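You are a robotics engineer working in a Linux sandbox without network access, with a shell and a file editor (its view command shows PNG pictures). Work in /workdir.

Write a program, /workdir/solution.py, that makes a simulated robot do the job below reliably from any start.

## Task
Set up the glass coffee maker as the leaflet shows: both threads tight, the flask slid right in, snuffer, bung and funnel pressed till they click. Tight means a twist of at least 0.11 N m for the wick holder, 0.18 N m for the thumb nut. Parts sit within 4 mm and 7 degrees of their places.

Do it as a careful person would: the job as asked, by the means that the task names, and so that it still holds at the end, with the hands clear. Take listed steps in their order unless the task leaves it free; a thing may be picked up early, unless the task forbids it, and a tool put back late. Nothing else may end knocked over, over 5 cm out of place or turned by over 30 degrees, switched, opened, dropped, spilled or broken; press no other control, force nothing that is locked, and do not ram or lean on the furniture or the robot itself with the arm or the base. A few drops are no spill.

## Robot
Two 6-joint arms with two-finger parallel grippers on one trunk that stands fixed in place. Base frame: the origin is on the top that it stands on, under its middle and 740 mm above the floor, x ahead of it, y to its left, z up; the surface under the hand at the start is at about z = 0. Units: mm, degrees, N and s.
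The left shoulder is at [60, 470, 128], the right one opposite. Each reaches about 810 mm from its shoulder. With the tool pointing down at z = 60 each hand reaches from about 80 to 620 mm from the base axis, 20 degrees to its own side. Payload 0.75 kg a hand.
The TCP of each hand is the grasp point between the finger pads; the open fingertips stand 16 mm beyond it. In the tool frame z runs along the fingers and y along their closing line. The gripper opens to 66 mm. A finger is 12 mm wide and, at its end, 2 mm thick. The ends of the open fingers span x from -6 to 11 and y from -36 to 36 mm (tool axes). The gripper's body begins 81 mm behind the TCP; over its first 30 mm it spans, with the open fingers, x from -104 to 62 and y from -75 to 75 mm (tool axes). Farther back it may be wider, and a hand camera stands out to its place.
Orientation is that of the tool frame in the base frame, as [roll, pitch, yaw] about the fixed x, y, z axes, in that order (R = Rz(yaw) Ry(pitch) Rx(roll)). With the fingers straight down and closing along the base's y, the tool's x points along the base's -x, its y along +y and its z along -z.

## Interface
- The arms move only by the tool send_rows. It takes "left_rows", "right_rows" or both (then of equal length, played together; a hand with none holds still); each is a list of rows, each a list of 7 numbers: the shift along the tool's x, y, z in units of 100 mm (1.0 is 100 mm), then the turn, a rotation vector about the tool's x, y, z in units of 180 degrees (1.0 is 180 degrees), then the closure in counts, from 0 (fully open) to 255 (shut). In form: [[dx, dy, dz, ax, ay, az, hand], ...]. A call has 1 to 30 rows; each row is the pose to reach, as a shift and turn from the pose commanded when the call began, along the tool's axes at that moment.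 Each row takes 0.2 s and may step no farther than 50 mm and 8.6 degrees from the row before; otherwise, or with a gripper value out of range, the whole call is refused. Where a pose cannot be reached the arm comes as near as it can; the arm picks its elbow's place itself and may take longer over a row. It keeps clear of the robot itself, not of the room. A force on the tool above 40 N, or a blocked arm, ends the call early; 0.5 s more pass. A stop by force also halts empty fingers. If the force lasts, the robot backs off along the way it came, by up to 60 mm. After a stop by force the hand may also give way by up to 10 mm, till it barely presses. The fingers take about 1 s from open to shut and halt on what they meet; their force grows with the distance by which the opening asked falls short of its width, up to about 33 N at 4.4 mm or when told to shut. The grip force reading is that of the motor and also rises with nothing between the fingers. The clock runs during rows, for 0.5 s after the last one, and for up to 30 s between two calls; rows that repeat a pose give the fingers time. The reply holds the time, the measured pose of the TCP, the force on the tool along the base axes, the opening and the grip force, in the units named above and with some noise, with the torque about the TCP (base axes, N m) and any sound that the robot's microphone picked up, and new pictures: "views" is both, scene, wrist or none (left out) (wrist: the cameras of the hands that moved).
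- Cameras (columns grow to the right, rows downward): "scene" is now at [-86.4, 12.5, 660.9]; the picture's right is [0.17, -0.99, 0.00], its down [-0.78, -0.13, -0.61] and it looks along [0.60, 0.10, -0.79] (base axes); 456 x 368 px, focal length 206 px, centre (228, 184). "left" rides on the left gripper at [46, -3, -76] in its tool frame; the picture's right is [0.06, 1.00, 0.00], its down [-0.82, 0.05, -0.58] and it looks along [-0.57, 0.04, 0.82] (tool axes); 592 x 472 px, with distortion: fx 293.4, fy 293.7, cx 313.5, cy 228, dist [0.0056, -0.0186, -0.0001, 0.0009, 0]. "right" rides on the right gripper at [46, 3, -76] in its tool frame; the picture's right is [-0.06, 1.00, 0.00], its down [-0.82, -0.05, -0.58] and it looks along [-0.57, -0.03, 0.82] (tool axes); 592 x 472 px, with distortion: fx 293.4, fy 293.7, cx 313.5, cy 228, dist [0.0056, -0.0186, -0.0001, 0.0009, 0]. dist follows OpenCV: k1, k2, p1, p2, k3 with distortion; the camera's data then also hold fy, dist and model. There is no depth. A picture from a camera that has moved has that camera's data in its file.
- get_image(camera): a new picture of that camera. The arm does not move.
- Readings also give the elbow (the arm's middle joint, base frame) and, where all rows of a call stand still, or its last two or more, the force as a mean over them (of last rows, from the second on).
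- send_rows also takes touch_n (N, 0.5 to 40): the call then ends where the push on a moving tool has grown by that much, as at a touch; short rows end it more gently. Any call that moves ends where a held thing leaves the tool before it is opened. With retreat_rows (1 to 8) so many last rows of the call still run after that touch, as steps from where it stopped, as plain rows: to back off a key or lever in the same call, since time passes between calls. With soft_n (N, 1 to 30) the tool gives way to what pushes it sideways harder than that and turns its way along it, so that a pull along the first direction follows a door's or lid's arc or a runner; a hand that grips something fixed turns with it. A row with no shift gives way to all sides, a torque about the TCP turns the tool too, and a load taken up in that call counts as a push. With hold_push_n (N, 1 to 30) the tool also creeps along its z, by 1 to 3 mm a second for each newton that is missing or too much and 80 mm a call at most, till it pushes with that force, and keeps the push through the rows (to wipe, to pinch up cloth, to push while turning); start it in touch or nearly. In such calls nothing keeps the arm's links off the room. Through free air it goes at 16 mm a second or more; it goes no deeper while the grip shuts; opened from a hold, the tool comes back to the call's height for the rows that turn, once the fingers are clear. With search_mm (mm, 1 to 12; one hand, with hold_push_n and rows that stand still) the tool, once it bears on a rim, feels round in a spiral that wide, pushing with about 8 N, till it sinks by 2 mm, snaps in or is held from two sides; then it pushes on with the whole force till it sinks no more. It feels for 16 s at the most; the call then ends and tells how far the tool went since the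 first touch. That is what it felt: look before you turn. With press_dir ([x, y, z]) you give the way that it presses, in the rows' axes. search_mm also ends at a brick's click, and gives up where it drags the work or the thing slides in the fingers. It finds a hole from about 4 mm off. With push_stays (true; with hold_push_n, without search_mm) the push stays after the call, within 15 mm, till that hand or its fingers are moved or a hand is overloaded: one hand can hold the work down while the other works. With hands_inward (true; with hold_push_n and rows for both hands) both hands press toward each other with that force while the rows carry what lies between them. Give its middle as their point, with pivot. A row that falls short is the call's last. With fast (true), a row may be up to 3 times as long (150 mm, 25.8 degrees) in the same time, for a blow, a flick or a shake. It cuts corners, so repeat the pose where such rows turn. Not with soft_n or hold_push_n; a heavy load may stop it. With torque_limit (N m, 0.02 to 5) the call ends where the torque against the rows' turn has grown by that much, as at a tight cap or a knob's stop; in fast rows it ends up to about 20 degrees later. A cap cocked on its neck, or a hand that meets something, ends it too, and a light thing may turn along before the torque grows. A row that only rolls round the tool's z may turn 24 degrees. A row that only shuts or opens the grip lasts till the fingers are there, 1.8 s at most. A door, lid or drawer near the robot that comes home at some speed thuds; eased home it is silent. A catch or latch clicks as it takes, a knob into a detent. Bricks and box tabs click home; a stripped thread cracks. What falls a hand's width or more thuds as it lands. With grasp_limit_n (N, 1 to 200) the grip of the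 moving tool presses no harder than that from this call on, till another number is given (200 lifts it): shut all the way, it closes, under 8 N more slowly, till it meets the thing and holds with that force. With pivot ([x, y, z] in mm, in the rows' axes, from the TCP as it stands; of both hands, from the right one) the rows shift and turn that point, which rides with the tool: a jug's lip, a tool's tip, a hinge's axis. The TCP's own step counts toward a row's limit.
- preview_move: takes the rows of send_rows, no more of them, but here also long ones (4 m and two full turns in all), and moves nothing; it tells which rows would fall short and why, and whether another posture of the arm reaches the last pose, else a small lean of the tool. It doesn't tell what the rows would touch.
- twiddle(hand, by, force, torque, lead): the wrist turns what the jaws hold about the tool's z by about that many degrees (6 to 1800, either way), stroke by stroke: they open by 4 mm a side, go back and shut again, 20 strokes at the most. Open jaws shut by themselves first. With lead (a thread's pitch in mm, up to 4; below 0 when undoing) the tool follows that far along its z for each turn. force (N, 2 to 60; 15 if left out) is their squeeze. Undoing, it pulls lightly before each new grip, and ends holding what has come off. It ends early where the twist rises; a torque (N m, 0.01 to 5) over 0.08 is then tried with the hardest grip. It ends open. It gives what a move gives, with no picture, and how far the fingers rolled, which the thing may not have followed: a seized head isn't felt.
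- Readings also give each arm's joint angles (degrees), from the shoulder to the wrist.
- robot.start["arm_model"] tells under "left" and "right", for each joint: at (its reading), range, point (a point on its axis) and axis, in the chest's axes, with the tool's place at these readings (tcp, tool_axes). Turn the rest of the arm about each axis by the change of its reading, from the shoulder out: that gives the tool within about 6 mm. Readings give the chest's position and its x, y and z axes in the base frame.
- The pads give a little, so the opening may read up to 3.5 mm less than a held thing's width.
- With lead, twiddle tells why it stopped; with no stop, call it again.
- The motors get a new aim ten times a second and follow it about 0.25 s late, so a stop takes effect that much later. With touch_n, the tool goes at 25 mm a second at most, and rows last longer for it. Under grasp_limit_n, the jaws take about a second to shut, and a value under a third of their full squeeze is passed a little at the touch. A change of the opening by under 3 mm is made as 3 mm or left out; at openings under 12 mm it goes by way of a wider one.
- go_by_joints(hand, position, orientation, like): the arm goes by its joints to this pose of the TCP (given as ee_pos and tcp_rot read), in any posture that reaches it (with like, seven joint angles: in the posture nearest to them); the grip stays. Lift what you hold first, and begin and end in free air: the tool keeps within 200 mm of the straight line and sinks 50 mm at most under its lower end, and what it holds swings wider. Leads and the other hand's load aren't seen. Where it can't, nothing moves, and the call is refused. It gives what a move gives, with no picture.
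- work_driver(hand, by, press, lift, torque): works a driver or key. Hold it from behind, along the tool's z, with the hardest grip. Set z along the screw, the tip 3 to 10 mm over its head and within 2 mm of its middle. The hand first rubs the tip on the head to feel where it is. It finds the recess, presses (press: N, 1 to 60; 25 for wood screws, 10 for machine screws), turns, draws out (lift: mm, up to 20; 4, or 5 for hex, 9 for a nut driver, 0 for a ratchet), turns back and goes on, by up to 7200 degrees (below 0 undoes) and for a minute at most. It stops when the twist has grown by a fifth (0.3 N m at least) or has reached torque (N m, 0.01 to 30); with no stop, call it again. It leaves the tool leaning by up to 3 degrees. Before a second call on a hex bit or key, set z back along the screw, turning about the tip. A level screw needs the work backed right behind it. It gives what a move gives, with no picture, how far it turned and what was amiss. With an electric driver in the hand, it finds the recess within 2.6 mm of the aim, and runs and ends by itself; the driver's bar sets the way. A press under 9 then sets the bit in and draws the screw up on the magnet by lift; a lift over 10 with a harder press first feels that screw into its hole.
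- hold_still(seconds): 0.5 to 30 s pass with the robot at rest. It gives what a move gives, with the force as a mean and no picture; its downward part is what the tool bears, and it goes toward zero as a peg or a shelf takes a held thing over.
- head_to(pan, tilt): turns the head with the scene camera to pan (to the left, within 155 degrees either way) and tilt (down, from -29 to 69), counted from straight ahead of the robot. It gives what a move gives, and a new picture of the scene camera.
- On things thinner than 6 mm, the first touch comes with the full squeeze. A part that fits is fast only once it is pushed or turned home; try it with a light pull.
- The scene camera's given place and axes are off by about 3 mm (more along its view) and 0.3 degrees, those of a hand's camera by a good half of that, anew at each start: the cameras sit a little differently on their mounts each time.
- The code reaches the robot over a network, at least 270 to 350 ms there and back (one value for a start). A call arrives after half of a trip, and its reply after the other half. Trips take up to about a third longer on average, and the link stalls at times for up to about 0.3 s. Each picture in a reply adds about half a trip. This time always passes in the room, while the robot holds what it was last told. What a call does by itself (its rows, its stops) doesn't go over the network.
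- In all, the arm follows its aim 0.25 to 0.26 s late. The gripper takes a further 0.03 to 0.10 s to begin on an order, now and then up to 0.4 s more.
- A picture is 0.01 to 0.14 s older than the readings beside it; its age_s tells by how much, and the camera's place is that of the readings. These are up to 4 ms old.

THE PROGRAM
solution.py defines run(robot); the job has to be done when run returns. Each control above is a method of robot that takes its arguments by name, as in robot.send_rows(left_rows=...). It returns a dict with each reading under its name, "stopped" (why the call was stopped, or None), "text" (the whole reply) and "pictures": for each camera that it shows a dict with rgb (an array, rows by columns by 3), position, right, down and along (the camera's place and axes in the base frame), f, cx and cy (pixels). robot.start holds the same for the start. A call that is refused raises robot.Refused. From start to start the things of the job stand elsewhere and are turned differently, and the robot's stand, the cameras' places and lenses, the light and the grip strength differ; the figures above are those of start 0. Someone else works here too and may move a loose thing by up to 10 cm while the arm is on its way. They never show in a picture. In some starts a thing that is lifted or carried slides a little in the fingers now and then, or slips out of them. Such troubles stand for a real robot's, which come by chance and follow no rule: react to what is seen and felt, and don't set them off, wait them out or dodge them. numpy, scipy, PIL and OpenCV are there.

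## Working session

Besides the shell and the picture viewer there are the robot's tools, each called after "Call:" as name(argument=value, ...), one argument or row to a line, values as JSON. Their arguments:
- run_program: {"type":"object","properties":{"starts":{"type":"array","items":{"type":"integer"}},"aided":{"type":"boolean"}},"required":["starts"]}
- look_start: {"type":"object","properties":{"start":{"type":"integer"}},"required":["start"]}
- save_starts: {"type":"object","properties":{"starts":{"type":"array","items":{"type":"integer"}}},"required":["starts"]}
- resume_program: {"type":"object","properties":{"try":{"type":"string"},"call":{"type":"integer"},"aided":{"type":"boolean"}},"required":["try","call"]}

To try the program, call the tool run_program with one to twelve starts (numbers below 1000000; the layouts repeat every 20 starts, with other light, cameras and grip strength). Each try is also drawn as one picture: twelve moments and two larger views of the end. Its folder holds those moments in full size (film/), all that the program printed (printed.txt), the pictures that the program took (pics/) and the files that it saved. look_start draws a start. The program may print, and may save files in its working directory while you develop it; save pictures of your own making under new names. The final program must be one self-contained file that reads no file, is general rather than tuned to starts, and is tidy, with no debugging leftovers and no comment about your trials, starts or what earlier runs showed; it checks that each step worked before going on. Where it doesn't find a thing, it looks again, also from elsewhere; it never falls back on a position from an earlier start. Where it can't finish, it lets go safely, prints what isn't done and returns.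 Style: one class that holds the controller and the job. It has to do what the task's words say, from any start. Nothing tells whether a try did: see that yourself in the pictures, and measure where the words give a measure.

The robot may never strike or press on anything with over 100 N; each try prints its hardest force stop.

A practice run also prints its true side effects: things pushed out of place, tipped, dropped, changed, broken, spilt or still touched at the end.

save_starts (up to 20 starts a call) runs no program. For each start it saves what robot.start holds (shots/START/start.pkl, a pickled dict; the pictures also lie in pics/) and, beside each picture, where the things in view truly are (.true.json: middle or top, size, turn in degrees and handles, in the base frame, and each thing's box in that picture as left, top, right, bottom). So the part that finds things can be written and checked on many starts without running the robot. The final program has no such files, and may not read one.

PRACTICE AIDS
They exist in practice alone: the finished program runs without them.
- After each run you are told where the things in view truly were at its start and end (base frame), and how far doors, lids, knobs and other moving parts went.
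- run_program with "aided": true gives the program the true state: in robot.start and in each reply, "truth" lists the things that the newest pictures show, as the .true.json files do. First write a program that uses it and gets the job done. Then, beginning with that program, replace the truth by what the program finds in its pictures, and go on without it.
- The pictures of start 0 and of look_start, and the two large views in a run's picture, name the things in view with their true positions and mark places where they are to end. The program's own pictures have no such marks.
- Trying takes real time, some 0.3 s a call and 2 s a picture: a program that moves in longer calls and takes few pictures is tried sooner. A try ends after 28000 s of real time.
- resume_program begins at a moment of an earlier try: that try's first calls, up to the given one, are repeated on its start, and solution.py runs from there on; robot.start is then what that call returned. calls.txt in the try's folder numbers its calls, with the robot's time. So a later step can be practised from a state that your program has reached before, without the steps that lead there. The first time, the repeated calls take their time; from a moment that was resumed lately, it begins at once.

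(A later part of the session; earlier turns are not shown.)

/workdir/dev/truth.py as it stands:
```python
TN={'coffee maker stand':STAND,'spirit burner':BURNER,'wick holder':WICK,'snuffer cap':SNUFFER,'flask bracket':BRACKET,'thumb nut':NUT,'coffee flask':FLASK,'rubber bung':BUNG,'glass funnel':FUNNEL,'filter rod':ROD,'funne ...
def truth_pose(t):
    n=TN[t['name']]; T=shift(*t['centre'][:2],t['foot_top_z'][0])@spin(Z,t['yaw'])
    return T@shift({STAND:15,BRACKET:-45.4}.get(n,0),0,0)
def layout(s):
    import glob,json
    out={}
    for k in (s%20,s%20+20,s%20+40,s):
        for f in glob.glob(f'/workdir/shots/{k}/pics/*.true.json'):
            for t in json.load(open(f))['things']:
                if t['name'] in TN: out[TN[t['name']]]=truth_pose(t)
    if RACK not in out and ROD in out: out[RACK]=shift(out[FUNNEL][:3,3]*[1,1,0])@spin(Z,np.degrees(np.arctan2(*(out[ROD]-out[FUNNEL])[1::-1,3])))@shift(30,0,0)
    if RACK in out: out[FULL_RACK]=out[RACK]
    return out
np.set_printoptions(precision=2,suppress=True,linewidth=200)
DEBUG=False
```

```bash
cd /workdir; cat src/h_skills.py
```

```text
    # ------------------------------------------------------------ fitting

    def seat_of(self, name):
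        """Where a part belongs on its base, turned about its own axis as it is now."""
        seat = STEPS[name].seat
        if name in THREADS:
            seat = seat @ shift(-UP * THREADS[name].pitch * min(self.turned[name], THREADS[name].run) / 360)
        return seat @ spin(Z, heading_of(inv(seat) @ self.within(STEPS[name].base, name)) * (name != BRACKET))

    def misfit(self, name, offset=np.zeros(3)):
        """How far a part's nose is from its place, in its base's axes, and how far the part leans."""
        actual, wanted = self.within(STEPS[name].base, name), shift(offset) @ self.seat_of(name)
        return moved(actual, nose(name)) - moved(wanted, nose(name)), lean_of(inv(wanted) @ actual)

    def sits(self, name):
        miss, lean = self.misfit(name)
        return abs(miss[2]) < min(STEPS[name].entry / 2, 3) and norm(miss[:2]) < 3 and lean < 4

    def aim(self, hand, name, offset):
        """The tool's pose that brings its part to an offset from the seat."""
        return self.pose(STEPS[name].base) @ shift(offset) @ self.seat_of(name) @ inv(self.within(hand, name))

    def disturb(self):
        """Allow that the stand and what sits loosely on it have given way."""
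        for name in set(self.family(STAND)).intersection(PLAY):
            self.loosen(name, PLAY[name], shift(nose(name)))

    def allow_slip(self, hand, name, scale=1.0):
        self.loosen(name, scale * np.array([2, 0.3, 2, 1, 4, 1]), inv(self.within(hand, name)) @ PAD)

    def check_load(self, hand, name):
        """See how a part lies in the fingers now."""
        for scale in (1, 3):
            self.allow_slip(hand, name, scale)
            if name in self.look(hand).seen:
                return
        raise RuntimeError(f"the {name} does not show between the fingers")

    def placings(self, hand, name, grasps, **surroundings):
        """For tool poses in a part's frame, where the tool begins its way to the seat and what that way costs."""
        step = STEPS[name]
        poses = self.pose(step.base) @ shift(approach(name)) @ step.seat @ grasps[:, None]
        poses = np.concatenate([poses, backed(poses[:, -1:], 35)], 1)
        costs = self.trouble(hand, poses, riders=finger_balls(loose_gap(name)), ignore=[name], **surroundings)
        if name == FUNNEL:  # pressed from the side of the fork's mouth, it does not drive the flask out
            costs += 6 - 6 * (inv(self.pose(BRACKET) @ STEPS[FLASK].seat) @ poses[:, -2] @ PAD)[:, 0, 3] / RIM
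        return poses[:, 0], costs

    def go_over(self, name):
        """Choose the hand and grasp that suit both picking a part and placing it, and go there."""
        gap, lift = min(STEPS[name].width + 24, WIDEST), shift(UP * max(40, STEPS[name].entry + 13))
        options = {}
        for hand in HANDS:
            options[hand] = []
            for drawback, grasps in grasps_of(name):
                poses = self.pose(name) @ grasps
                costs = self.trouble(hand, backed(poses[:, None], [0, 25, 70]), riders=finger_balls(gap), partner=[])
                costs += self.trouble(hand, (lift @ poses)[:, None], ignore=[name], partner=[])
                if costs.min() < np.inf:
                    costs += drawback + self.placings(hand, name, grasps, partner=[])[1].min()
                options[hand].append(costs)
        grasps = np.vstack([grasps for _, grasps in grasps_of(name)])
        hand = min(HANDS, key=lambda hand: np.concatenate(options[hand]).min() + self.daring * self.random.normal())
        self.park(OTHER[hand])
        self.grip(hand, gap)
        poses = backed(self.pose(name) @ grasps, 70)
        return hand, grasps[self.go_to_best(hand, poses, np.concatenate(options[hand]))], lift

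    def shut_on(self, hand, name, grasp):
        self.settle(hand, self.pose(name) @ grasp)
        self.grip(hand, 0)
        if not max(0.7 * STEPS[name].width, 1) < self.gap[hand] < STEPS[name].width + 5:
            raise RuntimeError(f"the fingers missed the {name}")

    def pick(self, name):
        """Take a part and lift it; gives the hand that has it."""
        self.seek(name)
        planned = self.pose(name)
        hand, grasp, lift = self.go_over(name)
        for close in (False, True):
            if close:
                self.glide(hand, backed(self.pose(name) @ grasp, 22))
            if name not in self.look(hand).seen or norm((self.pose(name) - planned)[:3, 3]) > 15:
                raise RuntimeError(f"the {name} is not where it was")
        goal = self.pose(name) @ grasp
        self.feed(hand, goal, unit(goal[:3, 2] - UP), stride=3.5)
        self.shut_on(hand, name, grasp)
        self.attach(name, hand)
        self.base[name] = shift(0, -(self.base[name] @ grasp)[1, 3], 0) @ self.base[name]
        self.glide(hand, lift @ self.pose(hand))
        self.check_load(hand, name)
        return hand

    def doubt_at_nose(self, name):
        """The level direction in which a part's nose is least sure against its base, as long as the doubt."""
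        pose, slope = self.relation(STEPS[name].base, name)
        slope = (self.pose(name)[:3, :3] @ (slope[:3] + np.cross(np.radians(slope[3:]).T, nose(name)).T))[:2]
        values, vectors = np.linalg.eigh(slope @ self.doubt @ slope.T)
        return np.r_[vectors[:, 1], 0] * np.sqrt(values[1])

    def watch(self, hand, name):
        """Let the free hand look from the side at where the other's part goes in; true if it found a place for that."""
        way = approach(name)
        point = moved(self.pose(STEPS[name].base) @ shift(way[-2]) @ STEPS[name].seat, nose(name))
        postures = self.solve(hand, self.aim(hand, name, way))
        self.grip(OTHER[hand], WIDEST)
        try:
            self.peer(OTHER[hand], point, 150, 20, unit(self.doubt_at_nose(name)), postures)
        except RuntimeError:
            self.park(OTHER[hand])
            return False
        return True

    def line_up(self, hand, name):
        """Bring a held part to the start of its way in; gives the hands whose cameras see it there."""
        gate, onward = approach(name)[1], unit(approach(name)[2] - approach(name)[1])
        cameras, astray = [hand] + [OTHER[hand]] * self.watch(hand, name), True
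        for attempt in range(5):
            if astray:
                self.glide(hand, self.aim(hand, name, gate - 8 * onward))
                self.feed(hand, self.aim(hand, name, gate), self.pose(STEPS[name].base)[:3, :3] @ onward,
                          moved(self.within(hand, name), nose(name)))
            self.allow_slip(hand, name, 0.07)
            seen = [thing for camera in cameras for thing in self.look(camera).seen]
            if name not in seen or STEPS[name].base not in seen and STAND not in seen:
                raise RuntimeError(f"the {name} and its place do not show together")
            if attempt == 0 and (name in (BRACKET, FUNNEL) or norm(self.doubt_at_nose(name)) > 0.6 + (name == ROD)):
                cameras = [hand] + [OTHER[hand]] * self.watch(hand, name)
            astray = norm(self.misfit(name, gate)[0]) > 2.2
            if not astray:
                return cameras
        raise RuntimeError(f"the {name} does not come into line")

    def way_in(self, hand, name):
        """A held part's approach; the rod is let go as low as the fingers reach into the funnel."""
        way = approach(name)
        if name == ROD:
            lower = way[-1] - np.outer(np.arange(2, 18, 2), UP)
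            room = self.clearance(hand, self.solve(hand, self.aim(hand, name, lower)), finger_balls(loose_gap(name)))
            way[-1] -= 2 * UP * (room.min(1) > 3).sum()
        return way

    def slide_in(self, hand, name, aside):
        """Move a lined-up part along its way in as far as it goes freely; true if it has entered."""
        step, way = STEPS[name], self.way_in(hand, name)
        for start, end in zip(way[1:], way[2:]):
            short = self.feed(hand, self.aim(hand, name, end + aside), self.pose(step.base)[:3, :3] @ unit(end - start),
                              moved(self.within(hand, name), nose(name)), step.push)
            if short > np.clip(step.entry / 2 + 1.5, 4.5, 12):
                return False
        return True

    def level_with(self, hand, pose):
        """A pose raised or lowered to the tool's present height."""
        return shift(UP * (self.pose(hand) - pose)[2, 3]) @ pose

    def clicked(self):
        return self.heard.rfind("snap") > self.heard.rfind("pop")

    def press_home(self, hand, name):
        """Press a part into its seat, harder and harder till it clicks, while the hand is kept on its line."""
        start, correction = self.pose(hand), 0
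        aim = moved(self.pose(FLASK), nose(FLASK)) - (start @ PAD)[:3, 3]  # so that the flask does not tip in the fork
        way = unit(aim) if name == FUNNEL else -UP
        for force in range(4, CLICKING[name] + 1, 2):
            strayed = self.solve(hand, self.level_with(hand, start)) - self.joints[hand]
            correction += 0.7 * strayed
            self.press(hand, force * way, correction=strayed + correction)
            if self.clicked():
                break

    def push_in(self, name):
        """Push the flask back to the end of the fork with shut fingers, if it has crept out."""
        if self.misfit(name)[0][0] < 1:
            return
        headings, tilts = np.mgrid[100:261:10, 40:71:5].reshape(2, -1)
        touches = STEPS[name].seat @ hand_pose((26, 0, 119), headings, tilts) @ inv(PAD)
        out = shift(self.misfit(name)[0][0] + 12, 0, 0)
        poses = self.pose(BRACKET) @ np.stack([backed(out @ touches, 30), out @ touches, touches], 1)
        costs = {hand: self.trouble(hand, poses, riders=finger_balls(0), ignore=[name], partner=[])
                 + np.abs(headings - 180) / 20 for hand in HANDS}
        hand = min(HANDS, key=lambda hand: costs[hand].min() + self.daring * self.random.normal())
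        self.park(OTHER[hand])
        self.grip(hand, 0)
        touch = touches[self.go_to_best(hand, poses[:, 0], costs[hand])]
        self.look(hand)
        for pose in (out @ touch, touch, touch, out @ touch, backed(out @ touch, 30)):
            self.glide(hand, self.pose(BRACKET) @ pose, 3)
        self.disturb()
        self.loosen(name, (out[0, 3] / 2, 0, 0, 0, 0, 0), inv(self.within(BRACKET, name)))
        self.grip(hand, WIDEST)
        if name not in self.look(hand).seen or not self.sits(name):
            raise RuntimeError(f"the {name} does not go right in")
        self.settle_in(name)

    def insert(self, hand, name):
        """Fit a held part into its seat; gives the hands whose cameras see it there.

        Where it catches, it is drawn back, looked at from another side and tried a little off the mark.
        """
        for attempt in range(6):
            cameras, self.heard = self.line_up(hand, name), ""
            entered = self.slide_in(hand, name, moved(spin(Z, 137 * attempt), (1.4 * (attempt > 1), 0, 0)))
            if entered and name in CLICKING:
                self.press_home(hand, name)
            self.press(hand, np.zeros(3))
            self.disturb()
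            self.allow_slip(hand, name, 0.5)
            for camera in cameras:
                self.look(camera)
            if entered and (name in (*CLICKING, ROD) or self.sits(name)):
                return cameras
            self.back_out(hand, name)
        raise RuntimeError(f"the {name} does not go in")

    def back_out(self, hand, name):
        """Draw a held part back along its way in."""
        way = approach(name)
        across = np.cross(unit(way[2] - way[1]), np.cross(self.misfit(name, way[1])[0], unit(way[2] - way[1])))
        self.glide(hand, self.aim(hand, name, way[1] + across + 8 * unit(way[1] - way[2])), 4)

    def install(self, name):
        """Put a part in its place and see that it stays there."""
        hand = self.parent[name] if self.parent[name] in HANDS else self.pick(name)
        self.seek(STAND)
        self.park(OTHER[hand])
        turns = spin(Z, np.arange(0, 360, 360 if name == BRACKET else 10))
        self.go_to_best(hand, *self.placings(hand, name, turns @ inv(self.within(hand, name))))
        self.check_load(hand, name)
        cameras = self.insert(hand, name)
        self.attach(name, STEPS[name].base)
        if name == ROD:  # it drops the last bit and the funnel's throat centres it
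            self.put(name, FUNNEL, STEPS[name].seat, (0.5, 0.5, 1, 0.5, 0.5, 0))
        self.grip(hand, loose_gap(name))
        self.glide(hand, backed(self.pose(hand), 35))
        self.disturb()
        self.loosen(name, (1, 1, 1.5, 2, 2, name == BRACKET), shift(nose(name)))
        seen = [thing for camera in cameras for thing in self.look(camera).seen]
        if not (self.clicked() if name in CLICKING else name in seen and self.sits(name)):
            raise RuntimeError(f"the {name} is not home")
        self.settle_in(name)
        self.park(OTHER[hand])

    def settle_in(self, name):
        doubts = np.add(PLAY.get(name, 0), (0.4, 0.4, 0.3, 0.5, 1.5, 1) if name == BRACKET else (0.4, 0.4, 0.3, 0.5, 0.5, np.inf))
        self.pin(name, STEPS[name].base, self.seat_of(name), doubts)

    # ----------------------------------------------------------- screwing

    def widest_stroke(self, name):
        """The hand that can turn a part farthest in one go, and its poses in the part's frame along that stroke."""
        strokes = []
        for hand in HANDS:
            azimuth = chart(self.shoulder[hand], self.pose(name))[0] - heading_of(self.pose(name))
            for tilt in range(-20, 41, 5):
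                grasps = grasp_of(name, azimuth + np.arange(175, -180, -5), tilt)
                joints = self.solve(hand, self.pose(name) @ grasps)
                room = self.clearance(hand, joints, finger_balls(loose_gap(name)), [name], [])
                fine = (joint_room(joints) > 4) & (room.min(1) > 2) & (room[:, :HAND_END].min(1) > 8)
                fine[1:] &= np.abs(np.diff(joints, axis=0)).max(1) < 12
                for first, end in np.flatnonzero(np.diff(np.r_[0, fine, 0])).reshape(-1, 2):
                    spare = max(end - first - 45, 0) // 2
                    worth = end - first - 2 * spare - abs(tilt) + self.daring * self.random.normal()
                    strokes += [(worth, hand, grasps[first + spare:end - spare])] * int(end - first > 6)
        if not strokes:
            raise RuntimeError(f"neither hand has room to turn the {name}")
        return max(strokes, key=lambda stroke: stroke[0])[1:]

    def hold_stand(self, hand, partner):
        """Press the stand's foot onto the table with shut fingers."""
        self.grip(hand, 0)
        places, headings, tilts = np.mgrid[-90:91:30, -180:180:20, 10:51:10].reshape(3, -1)
        tips = moved(spin(Z, places), (45, 0, 14)) + np.outer(6 * np.sin(np.radians(tilts)), UP)
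        touches = hand_pose(tips, headings, tilts) @ inv(PAD)
        poses = self.pose(STAND) @ shift(np.outer([40, 8], UP)) @ touches[:, None]
        costs = self.trouble(hand, poses, partner=partner) + np.abs(places) / 30 + np.abs(tilts - 30) / 10
        touch = touches[self.go_to_best(hand, poses[:, 0], costs)]
        self.look(hand)
        self.glide(hand, self.pose(STAND) @ touch, 4)
        for force in (5, 10, 12):
            self.press(hand, -force * UP, 2 * PAD[:3, 3])

    def twist(self, hand):
        """The torque about the upright that the tool's roll joint feels."""
        axis = self.read_tool[hand][:3, 2]
        return axis @ self.reply[hand + "_torque"] / axis[2]

    def swing(self, hand, name, tool, start, end, push=0, **options):
        """Turn the tool clockwise about a part's axis, between two angles from a pose; true if it got there."""
        angles = np.r_[np.linspace(start, end, int(abs(end - start) / 7) + 2), end]
        centre = shift(self.pose(name)[:3, 3])
        path = self.solve(hand, centre @ spin(Z, -angles) @ inv(centre) @ tool)
        return self.send(hand, self.orders_for(hand, path) + self.bearing(hand, path[1:], -push * UP), **options)

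    def stroke(self, hand, name, span, idle):
        """Turn a gripped part, step by step once it nears its seat, till it is tight or the stroke is used up."""
        thread, tool, angle = THREADS[name], self.pose(hand), 0
        self.press(hand, -thread.push * UP)
        while angle < span and self.tightness[name] < thread.twist:
            free, twist = thread.run - 120 - self.turned[name], self.tightness[name]
            step = min(span - angle, max(free, 0.6 * (thread.twist - twist) / thread.stiffness, 3))
            guard = {"torque_limit": 0.1} if step > 20 else {}
            if not self.swing(hand, name, self.level_with(hand, tool), angle, angle + step, thread.push, **guard):
                self.turned[name] = max(self.turned[name], thread.run - 120)
                return
            angle += step
            self.turned[name] += step
            expected = twist + thread.stiffness * step * (twist > 0.08 and not guard)
            felt = self.twist(hand) - idle
            self.tightness[name] = min((expected + felt) / 2, felt + 0.03)

    def screw(self, name):
        """Turn a part down its thread, stroke by stroke, till it is tight."""
        hand, grasps = self.widest_stroke(name)
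        span, gap = 5 * (len(grasps) - 1), loose_gap(name)
        self.park(OTHER[hand])
        if name == NUT:  # the post stands at the stand's edge, where a push on the nut would not keep the stand still
            self.hold_stand(OTHER[hand], [self.joints[hand], *self.solve(hand, self.pose(name) @ grasps[::6])])
        self.grip(hand, gap)
        middle = len(grasps) // 2
        self.go_to_best(hand, backed(self.pose(name) @ grasps[[middle]], 35), np.zeros(1))
        self.look(hand)
        self.glide(hand, self.pose(name) @ grasps[middle], 5)
        tool, idle = self.pose(hand), []
        for angle in range(0, 15, 3):
            self.swing(hand, name, tool, angle, angle + 3)
            idle.append(self.twist(hand))
        while self.tightness[name] < THREADS[name].twist:
            if self.turned[name] > THREADS[name].run + 720:
                raise RuntimeError(f"the {name} does not get tight")
            turned = (heading_of(self.pose(name) @ grasps[0]) - heading_of(self.pose(hand)) + 30) % 360 - 30
            self.swing(hand, name, self.pose(name) @ grasps[0], turned, 0)
            self.press(hand, np.zeros(3))
            self.resync(hand)
            self.look(hand)
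            self.shut_on(hand, name, grasps[0])
            self.stroke(hand, name, span, np.mean(idle))
            self.press(hand, np.zeros(3))
            self.grip(hand, gap)
            self.disturb()
            self.base[name][2, 3] = self.seat_of(name)[2, 3]
        self.glide(hand, backed(self.pose(hand), 35))
        self.loosen(name, (0.5, 0.5, 2, 1, 1, 0))
        if name == NUT:  # it has drawn the bracket level
            self.loosen(BRACKET, (0, 0, 0.3, 1, 2, 1.5))
        self.look(hand)
        if not self.sits(name):
            raise RuntimeError(f"the {name} is not screwed down")
        self.settle_in(name)

    # ------------------------------------------------------------ the job

    def withdraw(self):
        """Let go of whatever is not being carried, and back away from what is close."""
        for hand in HANDS:
            name = self.held(hand)
            if self.clearance(hand, self.joints[hand][None]).min() > 8:
                continue
            self.press(hand, np.zeros(3))
            if not name:
                self.grip(hand, max(self.opening[hand], self.gap[hand] + 15))
                self.glide(hand, backed(self.pose(hand), 35))
            elif norm(self.misfit(name)[0][:2]) < 8 + norm(approach(name)[1, :2]):
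                self.back_out(hand, name)

    def persist(self, action, name):
        """Try a step till it works, each time more freely."""
        for attempt in range(8):
            self.daring = 3 * attempt
            try:
                self.withdraw()
                return action(name)
            except (RuntimeError, self.robot.Refused) as mishap:
                print(f"{name}: {mishap}")
        raise RuntimeError(f"gave up on the {name}")

    def work(self):
        self.begin()
        for name in STEPS:
            self.persist(self.install, name)
            if name in THREADS:
                self.persist(self.screw, name)
            if name in self.family(FLASK):
                self.persist(self.push_in, FLASK)
        self.withdraw()
        for hand in HANDS:
            self.park(hand)
```

```bash
cd /workdir; cat dev/harness.py; cat dev/m1.py; cat dev/m2.py; cat mk.sh rs lg sl; cat dev/t11.py; ls dev runs | head -200
```

```text
import pickle, time, os, sys, copy, traceback, resource, glob
exec(open('/workdir/dev/truth.py').read())
KEYS=('parent','base','bias','doubt','joints','gap','opening','table','leaflet','wood','read_tool','order','slack','shoulder','lost','sides','turned','tightness','daring','heard')
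LOG=open('log.txt','w')
def log(*a): print(*a,file=LOG,flush=True)
class Proxy:
    def __init__(s,robot,calls=0): s.robot=robot; s.calls=calls; s.start=robot.start; s.Refused=robot.Refused; s.truth={}; s.clock=robot.start.get('clock',0); s.take(robot.start)
    def take(s,r):
        for t in r.get('truth') or []:
            if t['name'] in TN: s.truth[TN[t['name']]]=t
    def __getattr__(s,name):
        def call(**a):
            st=[f.name for f in traceback.extract_stack()[:-1] if f.name not in ('call','run','work','persist','<module>','send','view','step','ease','_run_code','_run_module_as_main','go_to_best','follow')][-4:]
            try: r=getattr(s.robot,name)(**a)
            except s.Refused as e: log('  REFUSED',name,e); raise
            s.calls+=1; s.take(r); s.clock=r.get('clock',s.clock)
            odd=[l[:230] for l in r['text'].split('\n') if l and not l.startswith(('left_','right_','clock','chest','head','truth','left joints','right joints','taken'))]
            if name!='get_image':
                h='left' if 'left_rows' in a else 'right' if 'right_rows' in a else s.__dict__.get('hand','left'); s.hand=h
                log(f"{s.calls} t{s.clock:.0f} {'/'.join(st)} {h[0]} n{len(a.get(h+'_rows',[]))} p{np.array(r[h+'_ee_pos'])} F{np.array(r[h+'_force'])} T{np.array(r[h+'_torque'])} g{r[h+'_finger_gap']}",*['\n   ~ '+o for o in odd])
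            return r
        return call
class Dev(CoffeeMakerJob):
    nlook=0
    def state(self): return copy.deepcopy({k:getattr(self,k) for k in KEYS})
    def view(self,camera,picture=None):
        r=self.robot.get_image(camera=camera); p=r['pictures'][camera]; self.nlook+=1
        pickle.dump(dict(camera=camera,picture={**p,'rgb':cv2.imencode('.png',p['rgb'])[1]},state=self.state(),truth=r.get('truth'),call=self.robot.calls),LOOKS); LOOKS.flush()
        log(f"{self.robot.calls} LOOK {self.nlook-1} {camera}",'/'.join([f.name for f in traceback.extract_stack()[:-1] if f.name not in('look','step','run','work','persist')][-3:]))
        return CoffeeMakerJob.view(self,camera,p)
    def err(self,n):
        t=self.robot.truth.get(n)
        if t is None: return ''
        c=moved(self.pose(n),(SKINS[n].min(0)+SKINS[n].max(0))/2*[n in ANGULAR,0,1])
        return f"err{(c-t['centre']).round(1)} tilt {lean_of(self.pose(n)):.1f}/{t['tilt']}"+(f" yaw {wrap(heading_of(self.pose(n))-t['yaw']):.1f}" if n in ANGULAR else '')
    def sight(self,view,name):
        self.last=None; ok=CoffeeMakerJob.sight(self,view,name)
        if self.last:
            f,m,e,prior,spread=self.last; d=six_of(inv(prior)@f.pose)
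            log(f"      {name:13s}{'ok' if ok else 'NO'} n{f.shown} fit{f.fit:.2f} ev{e:.0f} chi{d@np.linalg.solve(spread,d):.0f} d{norm(f.pose[:3,3]):.0f} mv{d.round(1)}",self.err(name))
        return ok
    def find(self,view):
        lost=set(self.lost); f=CoffeeMakerJob.find(self,view)
        if lost: log('      lost',sorted(lost),'found',f)
        return f
    def misfit(self,name,offset=np.zeros(3)):
        m=CoffeeMakerJob.misfit(self,name,offset); log('      misfit',name,m[0],f"lean {m[1]:.1f} doubt {norm(self.doubt_at_nose(name)):.2f}"); return m
    def send(self,hand,orders,**o):
        rec=dict(hand=hand,o0=self.order[hand].copy(),orders=np.array(orders),q0=self.joints[hand].copy(),slack=self.slack[hand].copy(),held=self.held(hand),by=[f.name for f in traceback.extract_stack()[-4:-1]])
        try: return CoffeeMakerJob.send(self,hand,orders,**o)
        finally: pickle.dump({**rec,'q1':self.joints[hand],'F':self.reply[hand+'_force'],'T':self.reply[hand+'_torque'],'call':self.robot.calls,'stopped':self.reply['stopped']},SENDS); SENDS.flush()
    def twist(self,hand):
        t=CoffeeMakerJob.twist(self,hand); log(f'      twist {t:.3f}',*[round(v) for v in self.turned.values()]); return t
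    def go_to_best(self,h,p,c):
        t=time.process_time(); b=CoffeeMakerJob.go_to_best(self,h,p,c); log(f"      went {h} chart{chart(self.shoulder[h],p[b]).round()} cost {c[b]:.0f} cpu {time.process_time()-t:.1f}"); return b
    def persist(self,action,name):
        def step(name):
            pickle.dump(dict(state=self.state(),calls=self.robot.calls,clock=self.robot.clock,read=[self.reply[h+'_ee_pos'] for h in HANDS],step=(action.__name__,name),turn=self.random),open(f'ck_{self.robot.calls}.pkl','wb'))
            log(f'=== {action.__name__} {name} call {self.robot.calls} t{self.robot.clock:.0f} wall {time.time()-T0:.0f} cpu {time.process_time():.0f}')
            try: action(name)
            except Exception as e:
                log('!!!',e,[f.name for f in traceback.extract_tb(e.__traceback__)]); print(f'[{self.robot.calls}]',end=' '); raise
        if self.skip:
            if self.skip!=(action.__name__,name): return
            self.skip=None
        c=self.robot.calls; CoffeeMakerJob.persist(self,step,name)
        if self.robot.calls>c: print(f'{name[:4] if action.__name__=="install" else action.__name__}@{c}',end=' ',flush=True)
        if STOP==(action.__name__,name): raise SystemExit
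    def begin(self):
        if not self.skip: CoffeeMakerJob.begin(self)
    skip=None
LOOKS=open('looks.pkl','wb'); SENDS=open('sends.pkl','wb'); T0=time.time(); STOP=None
def make(robot):
    if robot.start['clock']<1: return Dev(Proxy(robot))
    c=pickle.loads(CK); j=Dev.__new__(Dev); CoffeeMakerJob.__init__(j,SimpleNamespace(start=c['start']))
    j.__dict__.update(c['state']); [j.resync(h) for h in HANDS]; j.robot=Proxy(robot,c['calls']); j.reply=robot.start; j.random=c['turn']; j.skip=c['step']; return j

def run(robot):
    j=make(robot)
    try: j.work()
    except SystemExit: pass
    except RuntimeError as e: print(e)
    except Exception: print(traceback.format_exc(limit=-2))
    print(f'end t{j.robot.clock:.0f} wall {time.time()-T0:.0f} cpu {time.process_time():.0f}')

def run(robot):
    j=make(robot); h='left'; R=[]
    j.glide(h,shift(0,0,45)@j.pose(h))
    for rep in range(2):
      for sign in (-1,1):
        last=j.pose(h)
        for k in range(7):
            goal=shift(0,0,5*sign)@last; path=j.solve(h,np.vstack([line(last,goal,2.5,1),[goal]])); last=goal
            j.send(h,j.orders_for(h,path)); q=j.joints[h].copy(); ja=j.reply['left_joint angles']; p=j.pose(h)[:3,3]
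            j.read(j.robot.hold_still(seconds=1.5))
            print(sign,'perr',(p-goal[:3,3]).round(1),'qerr',(path[-1]-q).round(2),'after',(j.pose(h)[:3,3]-p).round(1),ja if rep else '')
cat src/[a-z]_*.py ${1:+dev/harness.py dev/$1.py} > solution.py; python3 -c "import solution"
rm -f log.txt looks.pkl sends.pkl
#!/bin/sh
# rs RUN CALL : build solution.py with that checkpoint inside
sh mk.sh ${3:-m1}; python3 - $1 $2 <<'P'
import sys,pickle,base64,zlib
c=pickle.load(open(f'runs/{sys.argv[1]}/ck_{sys.argv[2]}.pkl','rb')); s=pickle.load(open('shots/1/start.pkl','rb'))
for p in s['pictures'].values(): p['rgb']=None
c['start']=s
open('solution.py','a').write(f"\nimport zlib,base64\nCK=zlib.decompress(base64.b64decode({base64.b64encode(zlib.compress(pickle.dumps(c)))!r}))\n")
P
rm -f log.txt looks.pkl sends.pkl
#!/bin/sh
# lg RUN A B [regex of lines to drop]
awk -v a=$2 -v b=$3 '/^[0-9]+ /{on=($1>=a&&$1<=b)} on' runs/$1/log.txt | grep -v -E "^      (${4:-lost})" | sed -E 's/(_run_module_as_main|_run_code|go_to_best|follow)\///g; s/\/drive//; s/ +/ /g' | cut -c1-${W:-150}
#!/bin/sh
# sl RUN END N : the N calls before END, only moves and misfits
./lg $1 $(($2-${3:-12})) $2 "lost|went|stand|burner|flask|funnel|filter|lid|bung|thumb|snuffer|wick|bracket" | grep -v LOOK | sed -E 's/install\///; s/ T\[[^]]*\]//'
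exec(open('dev/tsurvey.py').read()); exec(open('dev/fake.py').read())
class Mock(CoffeeMakerJob):
    def look(s,c): return SimpleNamespace(seen=list(THINGS))
    def press(s,*a,**k): s.heard="snap"
    def allow_slip(s,*a): pass
    def doubt_at_nose(s,n):
        h=s.parent[n]; return .1*unit((s.pose(n)-s.pose(LENS[h]))[:3,3]*[1,1,0]+1e-3)
    def shut_on(s,h,n,g):
        s.robot.width[h]=STEPS[n].width; CoffeeMakerJob.shut_on(s,h,n,g); s.robot.width[h]=0 if s.mode=='screw' else s.robot.width[h]
    def grip(s,h,o):
        if o: s.robot.width[h]=0
        CoffeeMakerJob.grip(s,h,o)
    def twist(s,h): return max(0,s.turned[s.cur]-THREADS[s.cur].run)*THREADS[s.cur].stiffness if s.opening[h]==0 else 0
    def go_to_best(s,h,p,c):
        b=CoffeeMakerJob.go_to_best(s,h,p,c); f=sys._getframe(1).f_code.co_name
        if f!='park':
            ch=chart(s.shoulder[h],p[b]); e=''
            if f=='peer': r=s.pose(LENS[h])[:3,3]-sys._getframe(1).f_locals['point']; e=f" d{norm(r):.0f} el{np.degrees(np.arcsin(r[2]/norm(r))):.0f}"
            s.out.append(f"{f[:4]} {h[0]} t{ch[5]:.0f} c{c[b]:.0f}{e}")
        return b
    def persist(s,a,n):
        def b(n):
            try: a(n)
            except RuntimeError as e:
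                import traceback; raise RuntimeError(str(e)+' in '+traceback.extract_tb(e.__traceback__)[2].name+'/'+traceback.extract_tb(e.__traceback__)[-3].name)
        return CoffeeMakerJob.persist(s,b,n)
    def widest_stroke(s,n):
        h,g=CoffeeMakerJob.widest_stroke(s,n); s.out.append(f'span{5*len(g)-5}'); return h,g
Kin.hold_still=lambda s,**a:dict(s.r); Kin.Refused=KeyError
def setup(k):
    r=Kin(k); j=Mock(r); j.out=[]
    j.put(LENS['scene'],None,lens_pose(r.start['pictures']['scene']),np.ones(6)); j.survey_table(j.view('scene',r.start['pictures']['scene']))
    j.sides={17:(-660,560),0:(-575,660),4:(-575,660),10:(-575,660)}.get(k%20,(-600,600))
    for h in HANDS: j.bias[SLOT[h,'flex']]=0
    for n,T in layout(k).items():
        if n in THINGS and n not in IN_RACK: j.put(n,None,T,np.ones(6))
    j.lost=set(); return r,j
if __name__=='__main__':
  for k in map(int,sys.argv[1:]):
    r,j=setup(k); t0=time.time(); print('== layout',k)
    try:
        for n in STEPS:
            j.cur=n; j.out=[]; c0=r.r['clock']; t1=time.time(); j.mode='put'; j.persist(j.install,n)
            if n in THREADS: j.mode='screw'; j.persist(j.screw,n)
            print(f"  {n[:7]:8}{r.r['clock']-c0:4.0f}s {time.time()-t1:3.0f}cpu",' | '.join(j.out),flush=True)
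    except RuntimeError as e: print('FAIL',e,j.out)
    print('total',round(r.r['clock']),r.calls,round(time.time()-t0))
dev:
R.pkl
an1.py
an2.py
an3.py
an4.py
an5.py
base0.py
bp.py
cal.pkl
cal0.py
cal1.py
ck.py
col.pkl
col.py
col2.py
dev
e1.py
e10.py
e11.py
e12.py
e13.py
e14.py
e15.py
e16.py
e2.py
e3.py
e4.py
e5.py
e6.py
e7.py
e8.py
e9.py
ed.py
fake.py
fo.py
fo1.py
harness.py
idx.py
kin.py
kin0.py
lay.py
m1.py
m2.py
m3.py
m4.py
mot0.py
off.py
ov.py
phys0.py
pics
plot.py
runs
sc.py
sc1.py
sc2.py
sc3.py
sc4.py
show.py
t1.py
t10.py
t11.py
t12.py
t13.py
t14.py
t15.py
t16.py
t17.py
t18.py
t19.py
t2.py
t20.py
t21.py
t22.py
t23.py
t24.py
t25.py
t26.py
t27.py
t28.py
t29.py
t3.py
t30.py
t4.py
t5.py
t6.py
t7.py
t8.py
t9.py
truth.py
tsurvey.py
v.py
v2.py
vis0.py
zoom.py

runs:
002_start1
003_start17
004_start1
005_start1
006_start1
007_start1
008_start1
009_start1
010_start1
011_start1
012_start1
013_start1
014_start1
015_start1
016_start1
017_start1
018_start1
019_start1
020_start1
021_start1
022_start1
023_start1
024_start1
025_start1
026_start1
027_start1
028_start1
029_start1
030_start1
031_start1
032_start1
033_start1
036_start1
036_start17
036_start20
036_start9
037_start1
037_start17
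037_start20
037_start9
038_start1
038_start17
038_start9
039_start1
039_start17
039_start3
039_start5
039_start6
039_start9
040_start1
041_start1
042_start1
043_start1
044_start1
045_start13
045_start14
045_start17
045_start3
045_start5
045_start8
046_start13
046_start3
046_start8
047_start13
048_start3
049_start1
049_start11
049_start12
049_start14
049_start16
049_start17
049_start18
049_start19
049_start5
049_start6
049_start8
049_start9
```

```bash
cd /workdir; cat dev/t30.py dev/t28.py dev/t29.py dev/t12.py dev/t25.py dev/v.py; python3 tab.py | head -60
```

```text
exec(open('dev/t11.py').read().split("if __name__")[0])
for k,name,h,what in eval(sys.argv[1]):
    r,j=setup(k)
    for n in STEPS:
        if n==name: break
        j.put(n,STEPS[n].base,STEPS[n].seat,np.ones(6))
    print('layout',k,name,h,what); st=STEPS[name]
    for _,G in grasps_of(name):
        if what=='pick': P=backed((j.pose(name)@G)[:,None],[0,25,70]); kw=dict(riders=finger_balls(min(st.width+24,66)))
        elif what=='lift': P=(shift(UP*max(40,st.entry+13))@j.pose(name)@G)[:,None]; kw=dict(ignore=[name])
        else: P=j.pose(st.base)@shift(approach(name))@st.seat@G[:,None]; kw=dict(riders=finger_balls(loose_gap(name)),ignore=[name])
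        q=j.solve(h,P); jr=joint_room(q).min(-1); room=j.clearance(h,q.reshape(-1,6),partner=[],**kw).reshape(*q.shape[:2],-1); cl=room.min((1,2))
        b=np.argmax(np.minimum(jr,2)*10+cl); i,ball=np.unravel_index(room[b].argmin(),room[b].shape)
        print(f"  t{chart(j.shoulder[h],P[b,0])[5]:.0f} hd{chart(j.shoulder[h],P[b,0])[3]:.0f} jr{jr[b]:.0f} cl{cl[b]:.1f} pose{i} ball{ball}",j.limbs(h,q[b,i],kw.get('riders',j.riders(h)))[0][ball].round(),q[b,i].round())
exec(open('dev/off.py').read())
def load(run,call):
    c=pickle.load(open(f'runs/{run}/ck_{call}.pkl','rb')); j=CoffeeMakerJob(Fake(1)); j.__dict__.update(c['state']); return j
def tight(j,h,q,**kw):
    r=j.clearance(h,np.atleast_2d(q),**kw); return f"cl {r.min():.1f} ball {np.unravel_index(r.argmin(),r.shape)[1]} jr {joint_room(q).min():.1f}"
exec(open('dev/t11.py').read().split("if __name__")[0])
ims=[]
for k in map(int,sys.argv[1:]):
    r,j=setup(k); im=np.full((500,700,3),255,np.uint8)
    px=lambda p:(int(350-p[1]/2),int(400-p[0]/2))
    g=plan_points(4).reshape(-1,3)
    for z,col in((0,(200,255,200)),(200,(120,220,120))):
        for p in g[beyond(j.leaflet,g+UP*z)<0]: cv2.circle(im,px(p),2,col,-1)
    for n in THINGS:
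        for p in carry(j.pose(n),SKINS[n]): cv2.circle(im,px(p),1,(0,0,int(min(p[2],255))),-1)
        cv2.putText(im,n[:6],px(j.pose(n)[:3,3]+[20,-20,0]),0,.4,(255,0,0))
    for h in HANDS: cv2.circle(im,px(j.shoulder[h]),58,(0,0,0))
    cv2.circle(im,px((0,0)),22,(0,0,0)); cv2.putText(im,str(k),(10,20),0,.7,(0,0,0)); ims.append(im)
    if len(sys.argv)<4: ims.append(cv2.resize(r.start['pictures']['scene']['rgb'][...,::-1],(700,500)))
cv2.imwrite('pics/a.png',np.vstack([np.hstack(ims[i:i+2]) for i in range(0,len(ims),2)]))
exec(open('dev/t11.py').read().split("if __name__")[0])
def why(j,h,P,**kw):
    q=j.solve(h,P); jr=joint_room(q).min(-1); room=j.clearance(h,q.reshape(-1,6),**kw).reshape(*q.shape[:2],-1); cl=room.min((1,2))
    b=np.argmax(np.minimum(jr,2)*3+cl); return f"jr{jr[b]:.0f} cl{cl[b]:.1f} ball{np.unravel_index(room[b].argmin(),room[b].shape)} t{chart(j.shoulder[h],P[b,0])[5]:.0f}".replace('np.int64','')
for k,name in eval(sys.argv[1]):
    r,j=setup(k)
    for n in STEPS:
        if n==name: break
        j.put(n,STEPS[n].base,STEPS[n].seat,np.ones(6))
    print('layout',k,name,j.pose(name)[:3,3],heading_of(j.pose(name)).round(),'stand',j.pose(STAND)[:3,3],heading_of(j.pose(STAND)).round(),'leaf',[round(-beyond(j.leaflet,j.pose(n)[:3,3])) for n in(name,STAND)])
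    G=np.vstack([g for _,g in grasps_of(name)]); st=STEPS[name]
    for h in HANDS:
        print(' ',h,'pick',why(j,h,backed((j.pose(name)@G)[:,None],[0,25,70]),riders=finger_balls(min(st.width+24,66)),partner=[]),'| place',why(j,h,j.pose(st.base)@shift(approach(name))@st.seat@G[:,None],riders=finger_balls(loose_gap(name)),partner=[],ignore=[name]))
exec(open('dev/off.py').read())
# t25 RUNS : things that moved between looks without being held
import glob
for run in sys.argv[1:]:
    try: L=looks(run)
    except Exception as e: continue
    last={}; out=[]
    for l in L:
        for t in l['truth'] or []:
            n=TN.get(t['name'])
            if not n: continue
            c=np.array(t['centre'])
            if n in last and norm(c-last[n][0])>12 and l['state']['parent'].get(n) is None and last[n][2] is None:
                tips={h:links(l['state']['shoulder'][h],l['state']['joints'][h])[6,:3,3] for h in HANDS}
                out.append(f"   {n} {last[n][1]}->{l['call']} {last[n][0].round()} -> {c.round()} d{norm(c-last[n][0]):.0f} tilt {t['tilt']:.0f} hand {min(norm(p-last[n][0]) for p in tips.values()):.0f}")
            last[n]=c,l['call'],l['state']['parent'].get(n)
    print(run,len(L)); print('\n'.join(out))
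"""v.py NAME RUN:look ... : crop round NAME, plain and with the fitted model (green ok / red not)"""
exec(open('dev/off.py').read())
def nth(run,n,C={}):
    if run not in C: C[run]=looks(run)
    return [l for l in C[run] if l["call"]>=n][0]
def crop(j,v,im,name,size=380,flip=True):
    T=j.within(v.camera,name); px=project(v,carry(T,HULLS[name])); px=np.clip(px,0,[591,471]); c=(px.min(0)+px.max(0))/2; w=int(min(max(np.ptp(px,axis=0).max()*1.25,70),470))
    o=np.clip(c-w/2,0,[im.shape[1]-w,im.shape[0]-w]).astype(int); k=size/w
    a=cv2.resize(im[o[1]:o[1]+w,o[0]:o[0]+w],(size,size),interpolation=cv2.INTER_CUBIC); b=a.copy(); j.last=None; ok=j.sight(v,name); txt=str(ok)
    if j.last:
        f,m=j.last[:2]; P=carry(f.pose,m.points); u=project(v,P); sh=cells_of(v,P)[1]; N=m.normals@f.pose[:3,:3].T; off,con=find_edges(v,u,unit(N[:,:2]),2)
        q=con**2/(con**2+.035**2)/(1+(off/.7)**2); txt+=f' {f.fit:.2f}'
        for p,s,g in zip(u,sh,q): cv2.circle(b,tuple(((p+.5-o)*k).astype(int)),1,(0,int(255*min(1,g*1.5)),int(255*min(1,2-2*g))) if s else (255,0,0),-1)
    if flip and v.camera!=LENS['scene']: a,b=(np.ascontiguousarray(x[::-1,::-1]) for x in (a,b))
    cv2.putText(b,txt,(4,16),0,.5,(255,255,255),1); return [a,b]
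if __name__=='__main__':
    ims=[]; name=None
    for s in sys.argv[1:]:
        if ':' not in s: name=eval(s); continue
        run,ns=s.split(':')
        for n in ns.split(','):
            j,v,im=restore(nth(run.replace('_','_start'),int(n))); ims+=crop(j,v,im,name) if name else [np.ascontiguousarray(im[::-1,::-1] if v.camera!=LENS['scene'] else im)]
    mosaic(ims,4 if name else 3)
--- 0 [258.0, 131.3, 297.3] [278.0, -75.7, 296.1] [9.7, 52.4] [0.1, 0.1, 127.9] [60.0, 470.0, -48.0] [60.0, -470.0, -48.0] [-86.4  12.5 660.9]
   coffee flask         [527.0, 266.0, 63.0] [80.0, 80.0, 126.0] 58.0 0 [0.0, 126.0]
   coffee maker stand   [453.0, 55.0, 104.0] [154.0, 124.0, 207.0] 81.0 0 [0.0, 207.0]
   filter rod           [384.0, 361.0, 75.0] [34.0, 34.0, 117.0] 69.0 0 [16.0, 133.0]
   flask bracket        [481.0, -243.0, 10.0] [116.0, 56.0, 20.0] 75.0 0 [0.0, 20.0]
   funnel holder        [362.0, 315.0, 65.0] [150.0, 80.0, 130.0] 69.0 0 [0.0, 130.0]
   funnel lid           [590.0, 402.0, 17.0] [74.0, 74.0, 34.0] 74.0 0 [0.0, 34.0]
   glass funnel         [355.0, 286.0, 127.0] [70.0, 70.0, 217.0] 69.0 0 [18.0, 235.0]
   leaflet              [174.0, -92.0, 133.0] [420.0, 193.0, 265.0] 92.0 0 [0.0, 265.0]
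   rubber bung          [569.0, 77.0, 12.0] [42.0, 42.0, 24.0] 67.0 0 [0.0, 24.0]
   snuffer cap          [588.0, -217.0, 9.0] [18.0, 18.0, 18.0] 84.0 0 [0.0, 18.0]
   spirit burner        [502.0, -86.0, 18.0] [52.0, 52.0, 36.0] 71.0 0 [0.0, 36.0]
   thumb nut            [452.0, -352.0, 12.0] [28.0, 28.0, 23.0] 68.0 0 [0.0, 23.0]
   wick holder          [579.0, -5.0, 14.0] [31.0, 31.0, 27.0] 120.0 0 [0.0, 27.0]
--- 1 [265.3, 115.7, 297.3] [303.7, -181.4, 297.3] [2.7, 58.2] [-0.0, -0.0, 128.1] [60.0, 470.0, -48.0] [60.0, -470.0, -48.0] [-91.4   3.3 653.7]
   coffee flask         [233.0, 204.0, 63.0] [80.0, 80.0, 126.0] 69.0 0 [0.0, 126.0]
   coffee maker stand   [221.0, -12.0, 104.0] [154.0, 124.0, 207.0] 94.0 0 [0.0, 207.0]
   filter rod           [100.0, 288.0, 75.0] [34.0, 34.0, 117.0] 57.0 0 [16.0, 133.0]
   flask bracket        [101.0, -177.0, 10.0] [116.0, 56.0, 20.0] 104.0 0 [0.0, 20.0]
   funnel holder        [70.0, 248.0, 65.0] [150.0, 80.0, 130.0] 57.0 0 [0.0, 130.0]
   funnel lid           [243.0, 323.0, 17.0] [74.0, 74.0, 34.0] 119.0 0 [0.0, 34.0]
   glass funnel         [56.0, 221.0, 127.0] [70.0, 70.0, 217.0] 57.0 0 [18.0, 235.0]
   rubber bung          [351.0, 95.0, 12.0] [42.0, 42.0, 24.0] 110.0 0 [0.0, 24.0]
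   snuffer cap          [257.0, -321.0, 9.0] [18.0, 18.0, 18.0] 61.0 0 [0.0, 18.0]
   spirit burner        [297.0, -221.0, 18.0] [52.0, 52.0, 36.0] 106.0 0 [0.0, 36.0]
   thumb nut            [168.0, -379.0, 12.0] [28.0, 28.0, 23.0] 70.0 0 [0.0, 23.0]
   wick holder          [354.0, 8.0, 14.0] [31.0, 31.0, 27.0] 67.0 0 [0.0, 27.0]
--- 2 [300.1, 468.7, 323.9] [311.5, -280.3, 323.8] [2.2, 53.7] [-0.1, -0.3, 127.9] [60.0, 470.0, -48.0] [60.0, -470.0, -48.0] [-86.7   2.8 659.2]
   coffee flask         [317.0, 217.0, 63.0] [80.0, 80.0, 126.0] 73.0 0 [0.0, 126.0]
   coffee maker stand   [163.0, -26.0, 104.0] [154.0, 124.0, 207.0] 71.0 0 [0.0, 207.0]
   filter rod           [150.0, 244.0, 75.0] [34.0, 34.0, 117.0] 61.0 0 [16.0, 133.0]
   flask bracket        [112.0, -303.0, 10.0] [116.0, 56.0, 20.0] 91.0 0 [0.0, 20.0]
   funnel holder        [122.0, 202.0, 65.0] [150.0, 80.0, 130.0] 61.0 0 [0.0, 130.0]
   funnel lid           [323.0, 324.0, 17.0] [74.0, 74.0, 34.0] 84.0 0 [0.0, 34.0]
   glass funnel         [111.0, 174.0, 127.0] [70.0, 70.0, 217.0] 61.0 0 [18.0, 235.0]
   rubber bung          [328.0, 118.0, 12.0] [42.0, 42.0, 24.0] 89.0 0 [0.0, 24.0]
   snuffer cap          [251.0, -255.0, 9.0] [18.0, 18.0, 18.0] 113.0 0 [0.0, 18.0]
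   spirit burner        [317.0, -198.0, 18.0] [52.0, 52.0, 36.0] 99.0 0 [0.0, 36.0]
   thumb nut            [290.0, -336.0, 12.0] [28.0, 28.0, 23.0] 70.0 0 [0.0, 23.0]
   wick holder          [244.0, -193.0, 14.0] [31.0, 31.0, 27.0] 100.0 0 [0.0, 27.0]
--- 3 [396.8, 469.4, 291.3] [323.8, -265.2, 297.9] [-0.7, 58.6] [-0.0, 0.0, 127.8] [60.0, 470.0, -48.0] [60.0, -470.0, -48.0] [-91.8  -0.7 653.1]
   coffee flask         [287.0, 195.0, 63.0] [80.0, 80.0, 126.0] 103.0 0 [0.0, 126.0]
   coffee maker stand   [216.0, -45.0, 104.0] [154.0, 124.0, 207.0] 115.0 0 [0.0, 207.0]
   filter rod           [69.0, 225.0, 75.0] [34.0, 34.0, 117.0] 109.0 0 [16.0, 133.0]
   flask bracket        [227.0, -281.0, 10.0] [116.0, 56.0, 20.0] 87.0 0 [0.0, 20.0]
   funnel lid           [219.0, 372.0, 17.0] [74.0, 74.0, 34.0] 122.0 0 [0.0, 34.0]
   glass funnel         [96.0, 150.0, 127.0] [70.0, 70.0, 217.0] 109.0 0 [18.0, 235.0]
   rubber bung          [348.0, 106.0, 12.0] [42.0, 42.0, 24.0] 98.0 0 [0.0, 24.0]
   snuffer cap          [292.0, -339.0, 9.0] [18.0, 18.0, 18.0] 91.0 0 [0.0, 18.0]
   spirit burner        [346.0, -193.0, 18.0] [52.0, 52.0, 36.0] 116.0 0 [0.0, 36.0]
   thumb nut            [304.0, -394.0, 12.0] [28.0, 28.0, 23.0] 92.0 0 [0.0, 23.0]
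   wick holder          [356.0, -92.0, 14.0] [31.0, 31.0, 27.0] 65.0 0 [0.0, 27.0]
--- 4 [260.7, 126.9, 297.5] [271.5, -96.9, 296.4] [4.0, 51.5] [-0.0, -0.1, 127.9] [60.0, 470.0, -48.0] [60.0, -470.0, -48.0] [-84.6   5.4 662.1]
   coffee flask         [514.0, 257.0, 63.0] [80.0, 80.0, 126.0] 84.0 0 [0.0, 126.0]
   coffee maker stand   [412.0, 68.0, 104.0] [154.0, 124.0, 207.0] 62.0 0 [0.0, 207.0]
   filter rod           [343.0, 386.0, 75.0] [34.0, 34.0, 117.0] 125.0 0 [16.0, 133.0]
   flask bracket        [436.0, -238.0, 10.0] [116.0, 56.0, 20.0] 120.0 0 [0.0, 20.0]
   funnel holder        [369.0, 342.0, 65.0] [150.0, 80.0, 130.0] 125.0 0 [0.0, 130.0]
   funnel lid           [530.0, 401.0, 17.0] [74.0, 74.0, 34.0] 78.0 0 [0.0, 34.0]
   glass funnel         [389.0, 320.0, 127.0] [70.0, 70.0, 217.0] 125.0 0 [18.0, 235.0]Traceback (most recent call last):
  File "/workdir/tab.py", line 9, in <module>
    t=T[n]; print('   %-20s'%n,t['centre'],t['size'],t['yaw'],t['tilt'],t['foot_top_z'])
            ~~~~~^^^^^^^^^^^^^^^^^^^^^^^^^^^^^^^^^^^^^^^^^^^^^^^^^^^^^^^^^^^^^^^^^^^^^^^
BrokenPipeError: [Errno 32] Broken pipe
```

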